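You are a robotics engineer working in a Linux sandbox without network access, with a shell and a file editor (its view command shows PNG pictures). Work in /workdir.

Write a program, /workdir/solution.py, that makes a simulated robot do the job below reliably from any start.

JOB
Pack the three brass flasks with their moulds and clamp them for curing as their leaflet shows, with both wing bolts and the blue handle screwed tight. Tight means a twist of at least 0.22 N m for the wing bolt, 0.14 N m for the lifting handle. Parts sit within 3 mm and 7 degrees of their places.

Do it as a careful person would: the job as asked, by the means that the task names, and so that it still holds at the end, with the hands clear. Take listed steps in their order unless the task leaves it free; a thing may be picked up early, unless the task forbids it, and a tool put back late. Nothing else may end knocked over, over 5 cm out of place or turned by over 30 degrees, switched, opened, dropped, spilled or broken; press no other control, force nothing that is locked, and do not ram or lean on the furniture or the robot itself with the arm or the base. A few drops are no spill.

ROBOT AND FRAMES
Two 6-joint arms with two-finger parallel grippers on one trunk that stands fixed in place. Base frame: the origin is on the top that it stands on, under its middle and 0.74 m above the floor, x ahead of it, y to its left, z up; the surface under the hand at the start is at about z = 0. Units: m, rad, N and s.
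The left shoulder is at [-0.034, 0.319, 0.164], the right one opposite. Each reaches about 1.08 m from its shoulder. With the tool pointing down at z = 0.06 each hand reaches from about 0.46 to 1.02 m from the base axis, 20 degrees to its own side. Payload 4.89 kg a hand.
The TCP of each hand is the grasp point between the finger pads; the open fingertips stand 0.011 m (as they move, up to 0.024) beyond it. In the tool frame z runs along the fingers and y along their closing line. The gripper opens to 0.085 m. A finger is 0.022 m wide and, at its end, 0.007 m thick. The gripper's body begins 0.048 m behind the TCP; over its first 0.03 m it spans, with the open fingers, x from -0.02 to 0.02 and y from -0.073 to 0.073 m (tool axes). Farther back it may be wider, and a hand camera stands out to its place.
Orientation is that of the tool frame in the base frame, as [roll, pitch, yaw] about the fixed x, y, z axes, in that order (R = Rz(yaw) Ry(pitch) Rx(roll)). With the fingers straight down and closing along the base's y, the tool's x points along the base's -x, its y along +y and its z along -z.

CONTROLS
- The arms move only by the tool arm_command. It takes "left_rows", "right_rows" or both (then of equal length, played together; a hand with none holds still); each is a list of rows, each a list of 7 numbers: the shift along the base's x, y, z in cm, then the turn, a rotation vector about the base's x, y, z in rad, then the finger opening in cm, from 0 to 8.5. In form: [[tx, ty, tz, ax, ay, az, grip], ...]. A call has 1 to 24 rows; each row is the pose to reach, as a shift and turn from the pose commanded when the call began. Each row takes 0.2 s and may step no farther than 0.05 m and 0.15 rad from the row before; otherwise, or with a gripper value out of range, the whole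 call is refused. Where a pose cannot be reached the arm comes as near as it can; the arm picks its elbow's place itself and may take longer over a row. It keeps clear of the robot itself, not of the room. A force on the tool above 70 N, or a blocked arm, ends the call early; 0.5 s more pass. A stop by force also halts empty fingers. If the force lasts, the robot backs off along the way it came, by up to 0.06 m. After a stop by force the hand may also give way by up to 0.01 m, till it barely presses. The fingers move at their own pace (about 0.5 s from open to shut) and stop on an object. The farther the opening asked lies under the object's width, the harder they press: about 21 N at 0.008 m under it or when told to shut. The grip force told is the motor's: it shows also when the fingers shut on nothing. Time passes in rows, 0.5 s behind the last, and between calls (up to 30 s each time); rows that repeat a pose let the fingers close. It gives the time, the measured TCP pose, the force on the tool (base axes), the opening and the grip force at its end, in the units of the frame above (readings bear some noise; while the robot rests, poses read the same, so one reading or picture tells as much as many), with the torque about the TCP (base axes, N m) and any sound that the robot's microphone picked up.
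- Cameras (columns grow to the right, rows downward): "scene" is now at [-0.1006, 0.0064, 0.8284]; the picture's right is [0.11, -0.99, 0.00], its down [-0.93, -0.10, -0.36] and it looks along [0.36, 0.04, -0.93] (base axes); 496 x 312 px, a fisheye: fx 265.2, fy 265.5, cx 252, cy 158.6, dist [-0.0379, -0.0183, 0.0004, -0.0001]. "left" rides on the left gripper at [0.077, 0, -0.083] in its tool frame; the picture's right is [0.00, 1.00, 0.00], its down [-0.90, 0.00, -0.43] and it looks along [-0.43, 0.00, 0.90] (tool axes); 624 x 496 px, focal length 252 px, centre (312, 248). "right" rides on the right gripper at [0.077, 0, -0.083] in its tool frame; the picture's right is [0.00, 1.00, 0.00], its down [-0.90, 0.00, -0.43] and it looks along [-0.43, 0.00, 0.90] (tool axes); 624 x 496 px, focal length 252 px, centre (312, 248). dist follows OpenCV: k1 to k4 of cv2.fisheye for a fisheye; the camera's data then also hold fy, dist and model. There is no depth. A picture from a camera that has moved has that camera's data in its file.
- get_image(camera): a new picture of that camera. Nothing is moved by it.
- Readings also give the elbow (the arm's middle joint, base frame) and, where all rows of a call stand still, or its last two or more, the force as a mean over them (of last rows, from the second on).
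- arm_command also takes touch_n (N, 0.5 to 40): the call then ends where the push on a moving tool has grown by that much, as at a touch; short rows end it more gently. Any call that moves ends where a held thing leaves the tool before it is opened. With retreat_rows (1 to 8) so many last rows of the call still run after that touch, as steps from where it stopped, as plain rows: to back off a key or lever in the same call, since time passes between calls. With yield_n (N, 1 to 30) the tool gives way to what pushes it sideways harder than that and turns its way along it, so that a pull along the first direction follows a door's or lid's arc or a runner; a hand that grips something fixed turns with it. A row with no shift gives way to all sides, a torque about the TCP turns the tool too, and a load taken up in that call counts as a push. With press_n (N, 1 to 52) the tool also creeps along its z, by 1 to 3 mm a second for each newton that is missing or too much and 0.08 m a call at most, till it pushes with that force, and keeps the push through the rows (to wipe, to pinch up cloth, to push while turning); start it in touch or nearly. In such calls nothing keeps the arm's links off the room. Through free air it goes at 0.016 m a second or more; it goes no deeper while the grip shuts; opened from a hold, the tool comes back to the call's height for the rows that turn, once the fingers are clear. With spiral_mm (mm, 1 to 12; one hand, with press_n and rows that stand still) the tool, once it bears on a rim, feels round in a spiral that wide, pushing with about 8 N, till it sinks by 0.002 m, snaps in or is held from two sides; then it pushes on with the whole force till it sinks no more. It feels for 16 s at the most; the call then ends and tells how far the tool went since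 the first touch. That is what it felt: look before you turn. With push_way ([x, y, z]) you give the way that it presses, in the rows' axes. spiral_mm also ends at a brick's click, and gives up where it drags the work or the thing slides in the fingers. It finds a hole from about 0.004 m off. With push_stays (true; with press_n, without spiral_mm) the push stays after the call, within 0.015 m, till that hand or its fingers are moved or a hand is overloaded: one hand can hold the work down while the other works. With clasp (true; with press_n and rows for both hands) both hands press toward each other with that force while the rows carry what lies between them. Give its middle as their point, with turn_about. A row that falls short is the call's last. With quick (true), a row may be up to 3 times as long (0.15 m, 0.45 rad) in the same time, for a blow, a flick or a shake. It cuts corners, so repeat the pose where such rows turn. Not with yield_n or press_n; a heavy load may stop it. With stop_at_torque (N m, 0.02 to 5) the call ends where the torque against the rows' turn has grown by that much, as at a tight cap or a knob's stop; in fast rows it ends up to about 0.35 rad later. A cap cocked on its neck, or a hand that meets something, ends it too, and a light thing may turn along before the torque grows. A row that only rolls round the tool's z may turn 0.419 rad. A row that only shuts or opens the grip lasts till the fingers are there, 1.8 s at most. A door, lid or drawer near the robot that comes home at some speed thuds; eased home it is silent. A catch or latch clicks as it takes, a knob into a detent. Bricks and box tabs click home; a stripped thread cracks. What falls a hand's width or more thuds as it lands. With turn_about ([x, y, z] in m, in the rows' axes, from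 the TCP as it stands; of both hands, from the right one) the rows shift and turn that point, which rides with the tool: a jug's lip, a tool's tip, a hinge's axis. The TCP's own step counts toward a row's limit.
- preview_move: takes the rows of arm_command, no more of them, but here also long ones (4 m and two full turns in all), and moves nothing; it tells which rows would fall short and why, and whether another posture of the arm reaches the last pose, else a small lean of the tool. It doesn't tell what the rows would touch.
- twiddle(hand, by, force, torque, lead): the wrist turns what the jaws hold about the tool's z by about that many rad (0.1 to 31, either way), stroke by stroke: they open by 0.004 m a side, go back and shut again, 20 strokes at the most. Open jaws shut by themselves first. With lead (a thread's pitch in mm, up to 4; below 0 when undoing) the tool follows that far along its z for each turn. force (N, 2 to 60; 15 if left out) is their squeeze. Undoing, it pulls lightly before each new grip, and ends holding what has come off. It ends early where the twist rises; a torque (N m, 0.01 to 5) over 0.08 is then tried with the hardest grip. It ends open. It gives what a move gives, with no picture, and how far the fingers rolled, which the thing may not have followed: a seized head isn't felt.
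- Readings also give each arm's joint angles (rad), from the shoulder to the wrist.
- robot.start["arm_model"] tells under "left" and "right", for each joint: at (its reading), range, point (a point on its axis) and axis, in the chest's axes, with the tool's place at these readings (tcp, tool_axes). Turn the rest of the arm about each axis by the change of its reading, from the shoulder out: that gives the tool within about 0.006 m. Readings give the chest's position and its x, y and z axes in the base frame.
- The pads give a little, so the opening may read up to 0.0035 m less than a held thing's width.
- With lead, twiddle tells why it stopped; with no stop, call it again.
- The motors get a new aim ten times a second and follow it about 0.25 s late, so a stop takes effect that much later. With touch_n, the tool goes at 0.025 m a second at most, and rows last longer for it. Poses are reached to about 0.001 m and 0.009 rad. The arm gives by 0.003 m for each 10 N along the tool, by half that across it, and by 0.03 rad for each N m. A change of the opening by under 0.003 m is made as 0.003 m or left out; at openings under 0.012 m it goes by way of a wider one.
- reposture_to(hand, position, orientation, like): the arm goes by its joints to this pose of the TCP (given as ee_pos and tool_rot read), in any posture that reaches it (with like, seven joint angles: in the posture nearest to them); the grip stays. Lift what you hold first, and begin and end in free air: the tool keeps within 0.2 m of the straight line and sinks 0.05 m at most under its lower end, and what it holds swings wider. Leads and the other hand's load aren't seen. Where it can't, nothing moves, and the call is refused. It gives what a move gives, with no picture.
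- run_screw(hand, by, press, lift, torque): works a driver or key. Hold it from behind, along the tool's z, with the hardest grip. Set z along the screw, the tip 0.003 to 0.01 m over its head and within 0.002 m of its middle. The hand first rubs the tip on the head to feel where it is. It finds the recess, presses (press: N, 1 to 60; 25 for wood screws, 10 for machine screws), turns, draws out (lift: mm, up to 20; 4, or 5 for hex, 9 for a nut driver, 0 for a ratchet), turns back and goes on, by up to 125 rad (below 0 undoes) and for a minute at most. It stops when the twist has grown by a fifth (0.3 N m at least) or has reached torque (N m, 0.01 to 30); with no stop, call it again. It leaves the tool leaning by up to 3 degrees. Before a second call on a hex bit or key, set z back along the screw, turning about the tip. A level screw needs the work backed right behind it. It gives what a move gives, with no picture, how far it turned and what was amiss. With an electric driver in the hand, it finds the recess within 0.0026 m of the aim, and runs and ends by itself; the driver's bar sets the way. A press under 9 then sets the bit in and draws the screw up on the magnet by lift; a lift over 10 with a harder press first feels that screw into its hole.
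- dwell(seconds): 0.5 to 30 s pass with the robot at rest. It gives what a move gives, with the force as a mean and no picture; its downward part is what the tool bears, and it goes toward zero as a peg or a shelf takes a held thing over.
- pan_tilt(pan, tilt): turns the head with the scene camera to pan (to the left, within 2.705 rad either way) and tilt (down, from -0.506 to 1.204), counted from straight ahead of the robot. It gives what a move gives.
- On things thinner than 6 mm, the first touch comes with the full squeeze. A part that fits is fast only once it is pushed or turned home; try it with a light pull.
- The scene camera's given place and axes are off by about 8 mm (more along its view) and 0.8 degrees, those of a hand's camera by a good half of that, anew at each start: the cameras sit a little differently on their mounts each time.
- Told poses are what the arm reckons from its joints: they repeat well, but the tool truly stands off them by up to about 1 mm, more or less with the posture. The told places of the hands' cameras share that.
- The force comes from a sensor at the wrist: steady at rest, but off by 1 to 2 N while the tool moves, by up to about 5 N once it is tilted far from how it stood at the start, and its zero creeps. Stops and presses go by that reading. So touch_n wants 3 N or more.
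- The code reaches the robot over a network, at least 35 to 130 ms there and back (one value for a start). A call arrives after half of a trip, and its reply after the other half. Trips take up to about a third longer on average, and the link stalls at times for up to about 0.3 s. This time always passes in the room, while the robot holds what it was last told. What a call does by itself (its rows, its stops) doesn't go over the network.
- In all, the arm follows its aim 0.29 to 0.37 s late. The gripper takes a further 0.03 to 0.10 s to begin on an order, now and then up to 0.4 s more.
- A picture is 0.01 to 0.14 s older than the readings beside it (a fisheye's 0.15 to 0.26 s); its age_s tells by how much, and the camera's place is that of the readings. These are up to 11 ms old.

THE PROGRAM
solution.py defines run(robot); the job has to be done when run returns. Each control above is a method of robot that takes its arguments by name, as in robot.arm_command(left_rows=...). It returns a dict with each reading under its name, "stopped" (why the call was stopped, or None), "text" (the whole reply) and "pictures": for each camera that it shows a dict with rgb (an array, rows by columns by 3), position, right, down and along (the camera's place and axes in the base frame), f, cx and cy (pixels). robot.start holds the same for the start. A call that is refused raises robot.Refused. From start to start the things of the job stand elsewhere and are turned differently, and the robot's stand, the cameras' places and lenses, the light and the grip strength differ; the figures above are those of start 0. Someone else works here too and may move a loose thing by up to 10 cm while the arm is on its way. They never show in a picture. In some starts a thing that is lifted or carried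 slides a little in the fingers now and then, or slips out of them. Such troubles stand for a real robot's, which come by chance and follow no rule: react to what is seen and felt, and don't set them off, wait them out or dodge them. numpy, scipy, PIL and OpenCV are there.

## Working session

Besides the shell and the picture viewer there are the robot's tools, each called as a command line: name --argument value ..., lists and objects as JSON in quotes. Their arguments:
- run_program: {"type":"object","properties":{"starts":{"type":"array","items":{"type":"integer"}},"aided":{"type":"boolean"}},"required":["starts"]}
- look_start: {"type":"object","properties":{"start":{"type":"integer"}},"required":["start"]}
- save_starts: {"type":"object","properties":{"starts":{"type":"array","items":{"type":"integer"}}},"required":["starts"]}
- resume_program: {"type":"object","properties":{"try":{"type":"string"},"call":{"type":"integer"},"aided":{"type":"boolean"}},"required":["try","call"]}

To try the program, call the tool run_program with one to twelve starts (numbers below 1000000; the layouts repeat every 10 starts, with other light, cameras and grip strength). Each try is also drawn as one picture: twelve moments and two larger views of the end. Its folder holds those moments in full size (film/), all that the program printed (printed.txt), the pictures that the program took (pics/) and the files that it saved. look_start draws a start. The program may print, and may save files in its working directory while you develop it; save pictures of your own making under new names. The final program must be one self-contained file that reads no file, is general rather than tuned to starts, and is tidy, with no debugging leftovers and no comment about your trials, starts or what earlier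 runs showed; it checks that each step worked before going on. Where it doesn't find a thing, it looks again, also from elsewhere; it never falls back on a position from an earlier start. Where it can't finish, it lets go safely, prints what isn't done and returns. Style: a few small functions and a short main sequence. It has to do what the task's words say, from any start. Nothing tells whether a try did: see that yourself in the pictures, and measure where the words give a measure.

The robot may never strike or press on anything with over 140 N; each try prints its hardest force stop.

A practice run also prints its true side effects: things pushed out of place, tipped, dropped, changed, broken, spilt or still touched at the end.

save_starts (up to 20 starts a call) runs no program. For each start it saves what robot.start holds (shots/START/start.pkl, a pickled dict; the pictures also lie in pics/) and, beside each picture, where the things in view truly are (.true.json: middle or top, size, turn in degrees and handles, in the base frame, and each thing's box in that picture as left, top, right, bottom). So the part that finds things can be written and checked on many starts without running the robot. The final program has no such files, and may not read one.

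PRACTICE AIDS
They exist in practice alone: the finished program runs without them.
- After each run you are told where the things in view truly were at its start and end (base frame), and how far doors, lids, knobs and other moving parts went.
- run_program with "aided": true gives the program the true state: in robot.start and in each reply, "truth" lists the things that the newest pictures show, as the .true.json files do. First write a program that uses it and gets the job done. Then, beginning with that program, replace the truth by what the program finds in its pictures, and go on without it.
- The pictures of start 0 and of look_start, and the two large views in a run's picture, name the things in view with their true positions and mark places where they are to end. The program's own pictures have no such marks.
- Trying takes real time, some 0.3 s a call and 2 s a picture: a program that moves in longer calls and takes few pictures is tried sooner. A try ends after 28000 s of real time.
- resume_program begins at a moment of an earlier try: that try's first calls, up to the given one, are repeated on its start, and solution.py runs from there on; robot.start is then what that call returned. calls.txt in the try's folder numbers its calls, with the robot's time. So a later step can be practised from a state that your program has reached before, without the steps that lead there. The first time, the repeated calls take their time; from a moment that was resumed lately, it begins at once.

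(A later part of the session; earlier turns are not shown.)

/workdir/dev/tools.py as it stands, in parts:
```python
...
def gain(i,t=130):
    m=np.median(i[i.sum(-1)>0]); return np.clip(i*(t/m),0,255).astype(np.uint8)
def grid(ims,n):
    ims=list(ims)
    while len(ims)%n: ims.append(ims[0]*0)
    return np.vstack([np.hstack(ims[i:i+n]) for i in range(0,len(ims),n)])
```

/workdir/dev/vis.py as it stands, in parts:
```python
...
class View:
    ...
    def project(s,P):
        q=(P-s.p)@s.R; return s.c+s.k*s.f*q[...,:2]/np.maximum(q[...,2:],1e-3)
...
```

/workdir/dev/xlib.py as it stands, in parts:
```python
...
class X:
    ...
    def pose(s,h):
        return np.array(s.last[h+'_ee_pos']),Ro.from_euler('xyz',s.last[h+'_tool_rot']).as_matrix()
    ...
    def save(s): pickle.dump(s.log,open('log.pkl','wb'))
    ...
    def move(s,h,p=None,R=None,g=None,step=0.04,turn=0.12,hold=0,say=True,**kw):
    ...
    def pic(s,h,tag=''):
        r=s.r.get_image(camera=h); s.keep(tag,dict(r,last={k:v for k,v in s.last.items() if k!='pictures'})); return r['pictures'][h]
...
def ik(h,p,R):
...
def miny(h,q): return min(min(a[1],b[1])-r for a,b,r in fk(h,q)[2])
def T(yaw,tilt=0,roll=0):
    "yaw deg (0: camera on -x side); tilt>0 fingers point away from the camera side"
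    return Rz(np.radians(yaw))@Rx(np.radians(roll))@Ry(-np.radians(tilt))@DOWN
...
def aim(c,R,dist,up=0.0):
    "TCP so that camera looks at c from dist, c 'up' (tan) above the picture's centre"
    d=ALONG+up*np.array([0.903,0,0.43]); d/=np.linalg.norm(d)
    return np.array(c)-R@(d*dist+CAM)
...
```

View /workdir/tmp/a.png

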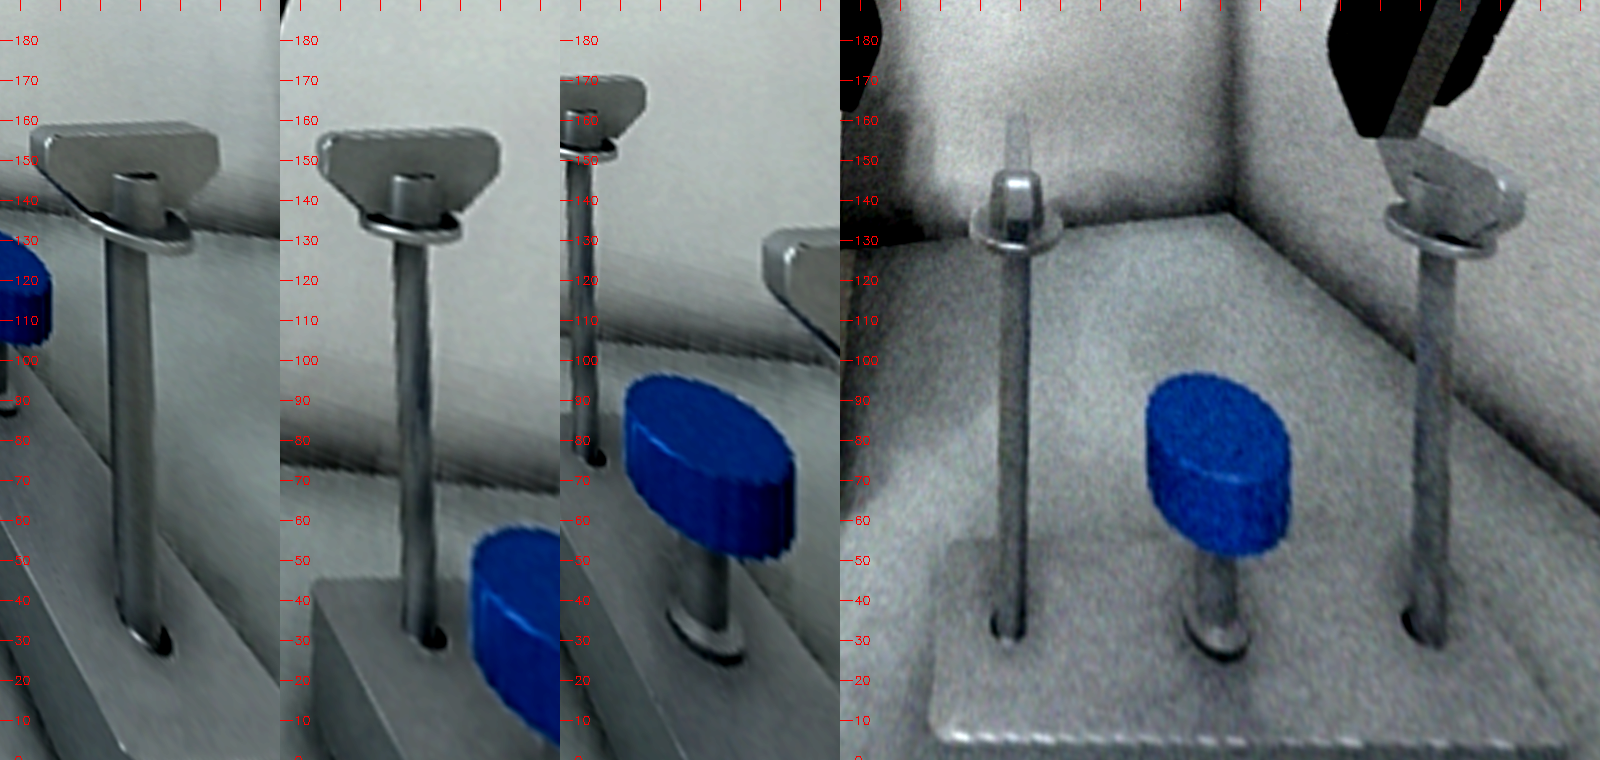

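```bash
cd /workdir; cat > dev/e3.py <<'EOF'
def run(robot):
    x=X(robot)
    x.move('left',[.38,.16,.24],T(0))
    R=T(90,55); x.move('right',[.36,-.2,.35],T(40,20)); x.move('right',aim([.38,.16,.33],R,.27,.25),R)
    for yaw,g in [(0,.085),(90,.085),(90,.056),(90,.03),(90,0.005),(-90,.056),(-45,.056)]:
        x.move('left',[.38,.16,.24],T(yaw),g,hold=4); x.pic('right','hand'); x.pic('left','own')
    x.move('left',[.38,.05,.24],T(-90),.085)
    rng=np.random.default_rng(0)
    for k in range(8):
        d=rng.uniform(-1,1,3)*[3,3,1] if k<4 else rng.uniform(-1,1,3)*0.1
        x.last=robot.arm_command(left_rows=[[*map(float,d),0,0,0,8.5]])
        a=x.pic('left','rel')['position']; e=x.pose('left')[0]
        x.last=robot.dwell(seconds=0.5); b=x.pic('left','rel')['position']
        if k: print('cmd',d*10,'cam',(b-pb)*1000-d*10,'settle',(b-a)*1000,'ee',(e-pe)*1000-d*10,(x.pose('left')[0]-e)*1000)
        pb,pe=b,e
    x.save()
EOF
cat dev/xlib.py dev/e3.py > solution.py; python3 -c "
from solution import *
R=T(90,55)
for p,R in [(np.array([.36,-.2,.35]),T(40,20)),(aim([.38,.16,.33],R,.27,.25),R)]:
    q=ik('right',p,R); print(p,q,miny('right',q))
"
```

```text
[ 0.36 -0.2   0.35] [ 0.1328 -0.5721  2.0747  1.8008  1.3865 -0.5376] -0.4906417507584388
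[0.38   0.0247 0.4534] [ 0.3181 -0.2411  1.8763  2.0553  0.6792 -1.0496] -0.49273822561621533
```

run_program --starts '[0]'

```text
start 0: the program ran to its end; ended at 50 s after 58 calls; force stops 0; side effects: none; picture: runs/005_start0/film.png
truly, at the start (base frame, m): flask clamp base middle [0.289, -0.143, 0.031], turned -95.0 degrees; lower flask half middle [0.129, -0.122, 0.015], turned -56.0 degrees; bridge mould middle [0.326, 0.129, 0.013], turned -81.0 degrees; upper flask half middle [0.178, -0.299, 0.009], turned -56.0 degrees; flask lid middle [0.228, -0.459, 0.006], turned -81.0 degrees; lower flask half middle [0.349, 0.005, 0.015], turned -83.0 degrees; bridge mould middle [0.407, 0.123, 0.013], turned -104.0 degrees; upper flask half middle [0.281, -0.317, 0.009], turned -99.0 degrees; flask lid middle [0.355, -0.468, 0.006], turned -68.0 degrees; lower flask half middle [0.419, -0.003, 0.015], turned -90.0 degrees; bridge mould middle [0.163, 0.111, 0.013], turned -114.0 degrees; upper flask half middle [0.495, -0.095, 0.009], turned -83.0 degrees; flask lid middle [0.457, -0.214, 0.006], turned -79.0 degrees; pressure plate middle [0.376, -0.156, 0.01], turned -96.0 degrees; clamp spring middle [0.478, 0.027, 0.013], turned -68.0 degrees; clamp spring middle [0.479, 0.126, 0.013], turned -75.0 degrees
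truly, at the end (base frame, m): flask clamp base middle [0.289, -0.143, 0.031], turned -95.0 degrees; lower flask half middle [0.129, -0.122, 0.015], turned -56.0 degrees; bridge mould middle [0.326, 0.129, 0.013], turned -81.0 degrees; upper flask half middle [0.178, -0.299, 0.009], turned -56.0 degrees; flask lid middle [0.228, -0.459, 0.006], turned -81.0 degrees; lower flask half middle [0.349, 0.005, 0.015], turned -83.0 degrees; bridge mould middle [0.407, 0.123, 0.013], turned -104.0 degrees; upper flask half middle [0.281, -0.317, 0.009], turned -99.0 degrees; flask lid middle [0.355, -0.468, 0.006], turned -68.0 degrees; lower flask half middle [0.419, -0.003, 0.015], turned -90.0 degrees; bridge mould middle [0.163, 0.111, 0.013], turned -114.0 degrees; upper flask half middle [0.495, -0.095, 0.009], turned -83.0 degrees; flask lid middle [0.457, -0.214, 0.006], turned -79.0 degrees; pressure plate middle [0.376, -0.156, 0.01], turned -96.0 degrees; clamp spring middle [0.478, 0.027, 0.013], turned -68.0 degrees; clamp spring middle [0.479, 0.126, 0.013], turned -75.0 degrees
.874, 2.053, 0.679, -1.052] stop None []
8.7 left [0.38   0.1596 0.2394] err [ 0.  -0.4 -0.6] rot [3.141, 0.002, -3.141] F [0.3, 0.2, -0.2] T [-0.04, 0.04, 0.0] w 0.0852 0.1 q [0.353, -0.213, 0.0, 2.035, 1.826, 1.573, 0.353] stop None []
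13.2 left [0.3801 0.1601 0.2408] err [0.1 0.1 0.8] rot [-3.14, 0.0, -1.576] F [-0.3, -0.2, 0.2] T [0.0, -0.04, -0.01] w 0.0852 0.0 q [0.351, -0.215, 0.0, 2.033, 1.82, 1.571, 1.918] stop None []
15.1 left [0.3801 0.16   0.2398] err [ 0.1  0.  -0.2] rot [-3.14, 0.0, -1.567] F [0.0, 0.1, 0.7] T [-0.02, 0.0, 0.0] w 0.0564 0.1 q [0.351, -0.213, 0.0, 2.035, 1.824, 1.571, 1.927] stop None []
17.0 left [0.3801 0.16   0.2397] err [ 0.1  0.  -0.3] rot [-3.14, 0.0, -1.567] F [0.3, -0.1, 0.3] T [0.0, 0.05, 0.0] w 0.0304 0.0 q [0.351, -0.213, 0.0, 2.035, 1.824, 1.571, 1.927] stop None []
19.0 left [0.3794 0.1601 0.2407] err [-0.6  0.1  0.7] rot [-3.14, 0.0, -1.576] F [0.0, 0.3, -0.2] T [-0.06, 0.0, -0.01] w 0.0044 0.0 q [0.353, -0.215, 0.0, 2.035, 1.82, 1.571, 1.918] stop None []
26.8 left [0.3801 0.1601 0.2398] err [ 0.1  0.1 -0.2] rot [-3.14, -0.004, 1.569] F [-0.3, 0.0, 0.0] T [-0.02, -0.04, 0.0] w 0.0568 0.1 q [0.353, -0.211, 0.0, 2.032, 1.819, 1.573, -1.22] stop None []
30.0 left [0.38   0.1599 0.2408] err [ 0.  -0.1  0.8] rot [-3.139, -0.002, 2.353] F [0.2, 0.0, -0.1] T [-0.03, 0.01, -0.01] w 0.0568 0.1 q [0.351, -0.213, 0.0, 2.032, 1.817, 1.569, -0.438] stop None []
32.3 left [0.3797 0.0576 0.2388] err [-0.3  7.6 -1.2] rot [3.138, 0.005, 1.632] F [-0.2, 0.1, -0.1] T [-0.04, -0.01, 0.0] w 0.0852 0.1 q [0.565, -0.033, 0.0, 1.883, 1.857, 1.569, -0.944] stop None []
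cmd [-29.0083  18.7962   8.2551] cam [ 29.0083 -18.7962  -8.2551] settle [0. 0. 0.] ee [ 29.0083 -18.7962  -8.2551] [ 0.   0.  -0.1]
cmd [ 6.3981 13.7698  0.8725] cam [-0.1981 -0.2698  0.4275] settle [-0.2 -0.1  0. ] ee [ 0.0019 -0.4698  0.5275] [-0.1  0.1  0. ]
cmd [26.1043 18.9512 -9.9452] cam [ 0.3957  0.0488 -0.0548] settle [-0.3 -0.2  0.2] ee [0.2957 0.1488 0.0452] [-0.1  0.  -0.1]
cmd [ 0.7148 -0.9328  0.4593] cam [ 0.2852 -0.2672  0.5407] settle [-0.1  0.  -0.1] ee [ 0.2852 -0.0672  0.4407] [0. 0. 0.]
cmd [-0.6487  0.7264  0.0829] cam [-0.4513  0.5736 -0.0829] settle [0. 0. 0.] ee [-0.5513  0.3736 -0.3829] [ 0.  -0.1  0. ]
cmd [-0.4006 -0.1546 -0.9434] cam [ 0.3006 -0.2454 -0.1566] settle [0.  0.  0.1] ee [ 0.4006 -0.0454 -0.1566] [0.  0.  0.1]
cmd [-0.7514  0.3412  0.2944] cam [-0.0486 -0.3412 -0.3944] settle [0.1 0.  0. ] ee [-0.2486 -0.5412 -0.1944] [0. 0. 0.]
```

```bash
cd /workdir; d=$(ls -d runs/*_start0 | tail -1); grep cmd $d/printed.txt; python3 -c "
from dev.tools import *
from dev.vis import *
from dev.xlib import *
L=pickle.load(open('$d/log.pkl','rb'))
out=[]
for j,(t,r) in enumerate([l for l in L if l[0]=='hand']):
    v=View(r['pictures']['right'],'right'); v.set(np.array([-1.7,-1.97,5.7,-4.27,-1.18,1.48,0])/1000)
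    l=r['last']; p=np.array(l['left_ee_pos'])
    s=np.arange(-.12,.12,.0005); z=np.arange(.2,-.04,-.0005)
    P=p+s[None,:,None]*np.array([1,0,0])+z[:,None,None]*UP
    im=cv2.remap((255*(v.rgb[...,::-1]/255.)**0.5).astype('u1'),v.project(P).astype('f4'),None,cv2.INTER_CUBIC)
    for k in range(0,480,40):
        im[k,::4]=(0,0,255); im[::4,k]=(0,0,255); cv2.putText(im,str(200-k//2),(0,k),0,.35,(0,255,255)); cv2.putText(im,str(k//2-120),(k,475),0,.35,(0,255,255))
    out.append(im); print(l['left_grip_width'])
out.append(cv2.resize(v.rgb[::-1,::-1,::-1],(480,480)))
cv2.imwrite('tmp/a.png',grid(out,4))
"
```

```text
cmd [-29.0083  18.7962   8.2551] cam [ 29.0083 -18.7962  -8.2551] settle [0. 0. 0.] ee [ 29.0083 -18.7962  -8.2551] [ 0.   0.  -0.1]
cmd [ 6.3981 13.7698  0.8725] cam [-0.1981 -0.2698  0.4275] settle [-0.2 -0.1  0. ] ee [ 0.0019 -0.4698  0.5275] [-0.1  0.1  0. ]
cmd [26.1043 18.9512 -9.9452] cam [ 0.3957  0.0488 -0.0548] settle [-0.3 -0.2  0.2] ee [0.2957 0.1488 0.0452] [-0.1  0.  -0.1]
cmd [ 0.7148 -0.9328  0.4593] cam [ 0.2852 -0.2672  0.5407] settle [-0.1  0.  -0.1] ee [ 0.2852 -0.0672  0.4407] [0. 0. 0.]
cmd [-0.6487  0.7264  0.0829] cam [-0.4513  0.5736 -0.0829] settle [0. 0. 0.] ee [-0.5513  0.3736 -0.3829] [ 0.  -0.1  0. ]
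cmd [-0.4006 -0.1546 -0.9434] cam [ 0.3006 -0.2454 -0.1566] settle [0.  0.  0.1] ee [ 0.4006 -0.0454 -0.1566] [0.  0.  0.1]
cmd [-0.7514  0.3412  0.2944] cam [-0.0486 -0.3412 -0.3944] settle [0.1 0.  0. ] ee [-0.2486 -0.5412 -0.1944] [0. 0. 0.]
0.0852
0.0852
0.0564
0.0304
0.0044
0.0568
0.0568
```

View /workdir/tmp/a.png

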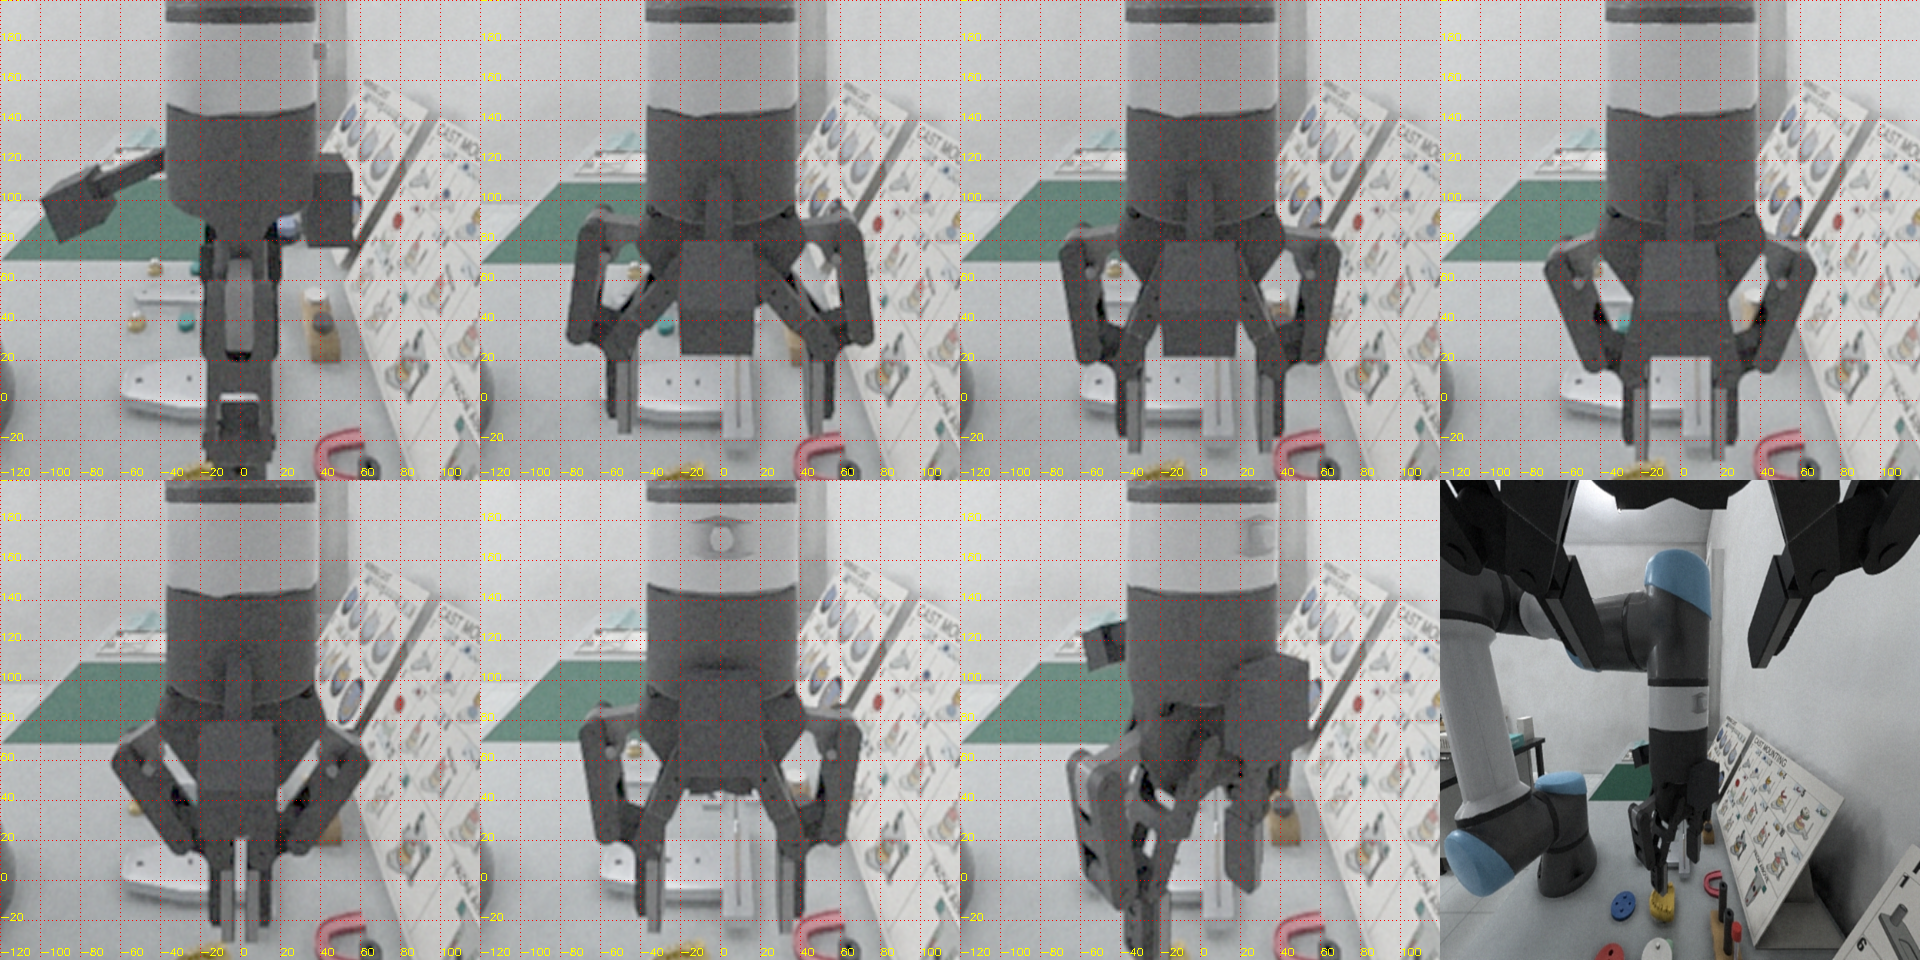

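```bash
cd /workdir; python3 -c "
from dev.tools import *
L=pickle.load(open('runs/004_start0/log.pkl','rb'))
a=[gain(L[i][1]['pictures']['left']['rgb'][::-1,::-1,::-1],120) for i in (5,6,7)]
L=pickle.load(open('runs/005_start0/log.pkl','rb'))
o=[r for t,r in L if t=='own']
a+=[(255*(o[i]['pictures']['left']['rgb'][::-1,::-1,::-1]/255.)**.6).astype('u1') for i in (2,3,4)]
cv2.imwrite('tmp/a.png',grid(a,3))
"
```

```text
(no output)
```

View /workdir/tmp/a.png

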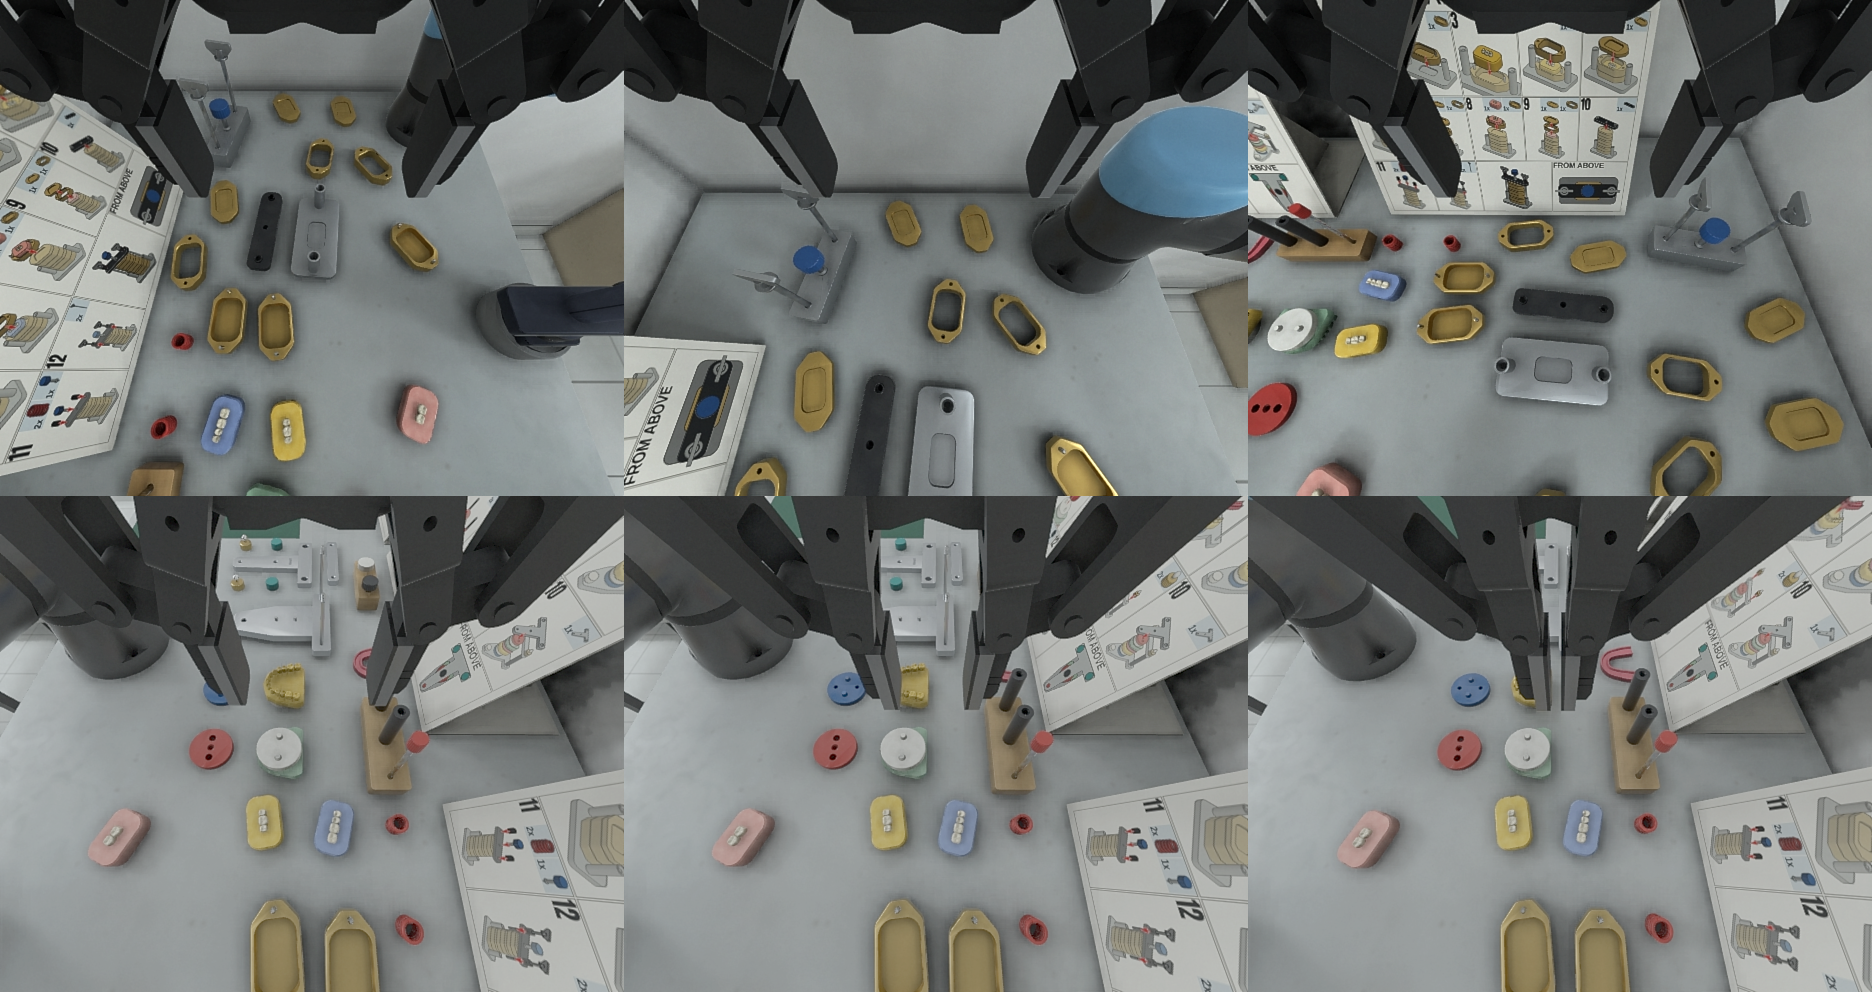

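```bash
cd /workdir; cat > dev/p1_geometry.py <<'EOF'
"""Packs three dental flasks and clamps them, as the FLASK CLAMP leaflet shows.

Parts are found and measured by fitting edge models to the hand cameras' pictures; the same
models serve to plan grasps and paths. Poses are 4 x 4 matrices in the base frame, in metres.
"""
import itertools

import cv2
import numpy as np
from scipy.spatial import cKDTree
from scipy.spatial.transform import Rotation

MM = 0.001
DEG = np.pi / 180
UP = np.array([0.0, 0.0, 1.0])


class Failed(Exception):
    """A step did not work."""


# ---------------------------------------------------------------- geometry

def shift(x=0.0, y=0.0, z=0.0):
    pose = np.eye(4)
    pose[:3, 3] = x, y, z
    return pose


def turn(axis, angle):
    i, j = {"x": (1, 2), "y": (2, 0), "z": (0, 1)}[axis]
    pose = np.eye(4)
    pose[i, i] = pose[j, j] = np.cos(angle)
    pose[j, i], pose[i, j] = np.sin(angle), -np.sin(angle)
    return pose


def twist(step):
    """The pose of a six-vector: a shift and a rotation vector."""
    pose = shift(*step[:3])
    pose[:3, :3] = Rotation.from_rotvec(step[3:6]).as_matrix()
    return pose


def moved(pose, step):
    """The pose shifted, and turned about its own origin, along the base's axes."""
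    return shift(*pose[:3, 3]) @ twist(step) @ shift(*-pose[:3, 3]) @ pose


def offset(start, end):
    """The six-vector that moves one pose to another."""
    return np.r_[end[:3, 3] - start[:3, 3], Rotation.from_matrix(end[:3, :3] @ start[:3, :3].T).as_rotvec()]


def apply(pose, points):
    return points @ pose[:3, :3].T + pose[:3, 3]


def heading(pose):
    return np.arctan2(pose[1, 0], pose[0, 0])


def unit(vectors):
    return vectors / np.maximum(norm(vectors, axis=-1, keepdims=True), 1e-12)


def pointing_down(yaw, tilt=0.0):
    """Tool axes with the camera on the side of yaw and the fingertips tilted away from it."""
    return turn("z", yaw) @ turn("y", tilt) @ turn("x", np.pi)


norm, inv = np.linalg.norm, np.linalg.inv


# ---------------------------------------------------------------- the arms

SHOULDER = np.array([0.06, -0.42, 0.164])
UPPER_ARM, FOREARM, SIDE_OFFSET, WRIST, TOOL = 0.425, 0.392, 0.134, 0.1, 0.242
TOOL_AT_ZERO = np.array([[-1.0, 0, 0, 0], [0, 0, 1, TOOL], [0, 1, 0, 0], [0, 0, 0, 1]])
MIRROR = {"right": np.eye(4), "left": np.diag([1.0, -1, 1, 1])}
JOINT_LOW = np.array([-2.0, -1.5, 0.25, -1.0, 0.5, -2.98])
JOINT_HIGH = np.array([2.0, 1.85, 2.8, 4.6, 2.64, 2.98])


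def forward(side, joints):
    """The tool's pose, and spheres (x, y, z, radius) round the arm's links."""
    shoulder = MIRROR[side] @ shift(*SHOULDER) @ turn("z", joints[0]) @ turn("y", joints[1])
    elbow = shoulder @ shift(z=UPPER_ARM) @ turn("y", joints[2])
    wrist = elbow @ shift(z=FOREARM) @ turn("y", -joints[3])
    tool = wrist @ shift(WRIST, SIDE_OFFSET) @ turn("x", -joints[4]) @ turn("y", joints[5]) @ TOOL_AT_ZERO
    links = [np.c_[apply(frame, balls[:, :3]), balls[:, 3]] for frame, balls in zip((shoulder, elbow, wrist), LINKS)]
    return tool @ MIRROR[side], np.vstack(links)


def inverse(side, pose):
    """The joint angles for a pose of the tool, elbow up; None where it is out of reach."""
    centre = shift(*-SHOULDER) @ MIRROR[side] @ pose @ MIRROR[side] @ inv(TOOL_AT_ZERO)
    radius = norm(centre[:2, 3])
    if radius < SIDE_OFFSET + 0.02:
        return None
    pan = np.arctan2(centre[1, 3], centre[0, 3]) - np.arcsin(SIDE_OFFSET / radius)
    local = turn("z", -pan) @ centre
    pitch = np.arctan2(-local[0, 1], -local[2, 1])
    out, up = local[0, 3] - WRIST * np.cos(pitch), local[2, 3] + WRIST * np.sin(pitch)
    cosine = (out ** 2 + up ** 2 - UPPER_ARM ** 2 - FOREARM ** 2) / (2 * UPPER_ARM * FOREARM)
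    bend = np.arccos(np.clip(cosine, -1, 1))
    lift = np.arctan2(out, up) - np.arctan2(FOREARM * np.sin(bend), UPPER_ARM + FOREARM * cosine)
    joints = np.array([pan, lift, bend, lift + bend - pitch, np.arccos(np.clip(local[1, 1], -1, 1)),
                       np.arctan2(-local[1, 0], local[1, 2])])
    return joints if (joints > JOINT_LOW).all() and (joints < JOINT_HIGH).all() else None


def beads(start, end, count):
    """Spheres in a row, from and to (x, y, z, radius) in mm."""
    return np.linspace(start, end, count) * MM


LINKS = [np.vstack([beads((0, 40, 0, 62), (0, 150, 0, 62), 4), beads((0, 138, 50, 50), (0, 138, 400, 50), 8)]),
         np.vstack([beads((0, 10, 0, 60), (0, 150, 0, 60), 4), beads((0, 7, 50, 42), (0, 7, 390, 42), 9)]),
         np.vstack([beads((0, -15, 0, 42), (0, 130, 0, 42), 5), beads((-20, 134, 0, 42), (110, 134, 0, 42), 5)])]


def fingertip(opening):
    """How far the fingertips stand beyond the TCP."""
    return np.sqrt(0.0575 ** 2 - (opening / 2 - 0.0056) ** 2) - 0.033


def hand_spheres(opening):
    """Spheres round the fingers, their links, the gripper's body and the camera, in the tool frame."""
    gap, tip = opening / 2 / MM, fingertip(opening) / MM
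    knuckle, elbow = (gap + 25, tip - 51), (55 + min(gap, 25) * 0.3, -60 - gap * 0.55)
    rows = [beads((0, 0, -118, 40), (0, 0, -260, 42), 7), beads((0, -22, -72, 21), (0, 22, -72, 21), 3),
            beads((81, -5, -97, 22), (81, 5, -97, 22), 2), beads((45, 0, -118, 9), (62, 0, -110, 9), 2),
            beads((-42, 0, -92, 19), (-42, 0, -110, 19), 2)]
    for s in (-1, 1):
        rows += [beads((x, s * (gap + 3.5), tip - 3, 3.5), (x, s * (gap + 3.5), tip - 36, 3.5), 6) for x in (-8, 0, 8)]
        for x in (-1, 1):
            rows += [beads((7 * x, s * (gap + 9), tip - 12, 4.5), (9 * x, s * (gap + 10), tip - 44, 6), 5),
                     beads((11 * x, s * knuckle[0], knuckle[1], 8), (11 * x, s * elbow[0], elbow[1], 8), 5),
                     beads((12 * x, s * (gap + 7), tip - 50, 8), (12 * x, s * 13, -78, 8), 4)]
    return np.vstack(rows)
EOF
cat > dev/e4.py <<'EOF'
import pickle
from scipy.spatial.transform import Rotation as Ro
np.set_printoptions(precision=4,suppress=True,linewidth=200)
class A:
    def __init__(s,robot,side): s.r,s.side=robot,side; s.last=robot.start; s.g=0.085; s.cmd=s.meas()
    def meas(s):
        T=shift(*s.last[s.side+'_ee_pos']); T[:3,:3]=Ro.from_euler('xyz',s.last[s.side+'_tool_rot']).as_matrix(); return T
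    def follow(s,poses,**kw):
        while poses:
            ch,poses=poses[:24],poses[24:]
            rows=[[*map(float,offset(s.cmd,p)*[100,100,100,1,1,1]),s.g*100] for p in ch]
            s.last=s.r.arm_command(**{s.side+'_rows':rows},**kw); s.cmd=ch[-1]
            e=offset(s.cmd,s.meas())
            if norm(e[:3])>0.003 or s.last['stopped']: print('SHORT',e,s.last['stopped'],s.last['text'][-300:]); s.cmd=s.meas(); return
    def joints(s,*qs):
        out=[]; q0=inverse(s.side,s.cmd)
        for q in qs:
            for n in range(1,200):
                P=[forward(s.side,a)[0] for a in np.linspace(q0,q,n+1)]
                if all(norm(offset(a,b)[:3])<0.045 and norm(offset(a,b)[3:])<0.13 for a,b in zip(P,P[1:])): break
            out+=P[1:]; q0=q
        s.follow(out)
def survey_poses():
    return [shift(x,y,z)@pointing_down(a*DEG,t*DEG) for x,y,z,a,t in [(.3,.12,.3,90,0),(.3,-.08,.3,90,0),(.3,-.27,.3,90,0),(.3,-.41,.28,90,20),(.3,-.26,.28,170,0),(.3,.0,.28,180,0)]]
def run(robot):
    log=[('start',robot.start)]
    R=A(robot,'right'); L=A(robot,'left')
    L.joints(inverse('left',survey_poses()[0]))
    R.joints(np.array([0,0,.5,.5,np.pi/2,0]),np.array([1.35,0,.4,.4,np.pi/2,1.35]))
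    def pic(tag):
        r=robot.get_image(camera='left'); log.append((tag,dict(r,last=dict(L.last),cmd=L.cmd)))
        return r
    for P in survey_poses():
        L.joints(inverse('left',P)); pic('survey')
    th=[t for _,r in log for t in (r['truth']['things'] if isinstance(r['truth'],dict) else r['truth']) if t['name']=='flask clamp base'][0]
    c=np.array([*th['centre'][:2],0.01])
    for yaw,t in [(180,0),(180,25),(90,25),(90,-20),(20,15),(-60,0)]:
        R0=pointing_down(yaw*DEG,t*DEG); P=shift(*(c-R0[:3,:3]@(np.array([.077,0,-.083])+0.25*unit(np.array([-.3,0,.95])))))@R0
        q=inverse('left',P)
        if q is None: print('unreach',yaw,t); continue
        L.joints(q); pic('calib')
    if SWEEP and abs(c[0]-0.289)<0.001:
        P=shift(.29,-.15,.2)@pointing_down(90*DEG); L.joints(inverse('left',P))
        for k in range(24):
            L.follow([shift(k*0.00025,0,0)@P]); r=pic('sweep'); print('sweep',k,(r['pictures']['left']['position']-apply(L.cmd,np.array([.077,0,-.083])))*1000,offset(L.cmd,L.meas())*1000,L.last['left_joint angles'])
    L.joints(inverse('left',survey_poses()[1]))
    pickle.dump(log,open('log.pkl','wb'))
SWEEP=True
EOF
cat dev/p1_geometry.py dev/e4.py > solution.py; python3 -c "
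from solution import *
for s in range(10):
  d=pickle.load(open(f'shots/{s}/start.pkl','rb'))
  q=np.delete(d['right_joint angles'],2); T,b=forward('right',q); 
  path=np.vstack([np.linspace(q,[0,0,.5,.5,np.pi/2,0],20),np.linspace([0,0,.5,.5,np.pi/2,0],[1.35,0,.4,.4,np.pi/2,1.35],20)])
  m=[(forward('right',a)[1][:,1]-forward('right',a)[1][:,3]).min() for a in path]
  ql=np.delete(d['left_joint angles'],2)
  print(T[:3,3]-d['right_ee_pos'],np.abs(inverse('right',T)-q).max(),np.abs(inverse('left',forward('left',ql)[0])-ql).max(),forward('left',ql)[0][:3,3]-d['left_ee_pos'],'miny',round(m[0],3),round(min(m),3))
for P in survey_poses(): print(inverse('left',P),apply(P,np.array([.077,0,-.083])))
"
```

```text
[-0.     -0.0002  0.0004] 4.440892098500626e-16 2.220446049250313e-16 [ 0.0003  0.0002 -0.0008] miny -0.513 -0.515
[-0.0005 -0.0001 -0.0005] 6.106226635438361e-16 4.440892098500626e-16 [-0.      0.0003  0.0003] miny -0.512 -0.518
[-0.0006  0.0001 -0.0006] 2.220446049250313e-16 1.1102230246251565e-16 [-0.0001 -0.0002  0.0002] miny -0.513 -0.514
[ 0.0003  0.0001 -0.0002] 5.551115123125783e-16 2.220446049250313e-16 [ 0.0001 -0.0001  0.0008] miny -0.514 -0.515
[ 0.     -0.0002 -0.0007] 4.440892098500626e-16 4.440892098500626e-16 [-0.0007 -0.0001 -0.0004] miny -0.514 -0.517
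[-0.0001 -0.      0.0001] 6.661338147750939e-16 4.440892098500626e-16 [-0.0002 -0.     -0.0003] miny -0.513 -0.517
[ 0.0001 -0.     -0.0001] 3.3306690738754696e-16 6.661338147750939e-16 [-0.     -0.0004 -0.0004] miny -0.712 -0.712
[-0.0002 -0.0002  0.    ] 2.220446049250313e-16 2.220446049250313e-16 [ 0.      0.0003 -0.0012] miny -0.51 -0.511
[-0.0003 -0.0003 -0.0001] 3.3306690738754696e-16 1.3877787807814457e-17 [0.0007 0.0003 0.0004] miny -0.513 -0.514
[ 0.0003 -0.      0.0005] 6.661338147750939e-16 2.220446049250313e-16 [0.0001 0.0004 0.    ] miny -0.511 -0.512
[ 0.5398 -0.3135  1.9514  1.6379  1.5708 -1.031 ] [0.3   0.197 0.383]
[ 0.8793  0.1148  1.569   1.6838  1.5708 -0.6915] [ 0.3   -0.003  0.383]
[ 1.0516  0.5623  0.9614  1.5237  1.5708 -0.5192] [ 0.3   -0.193  0.383]
[ 1.0884  0.7386  0.8361  1.8866  1.4115 -0.4573] [ 0.3    -0.3093  0.3317]
[1.0446 0.5348 1.0555 1.5903 1.5708 0.8701] [ 0.2242 -0.2466  0.363 ]
[ 0.771  -0.0507  1.7918  1.7411  1.5708  0.771 ] [ 0.223 -0.     0.363]
```

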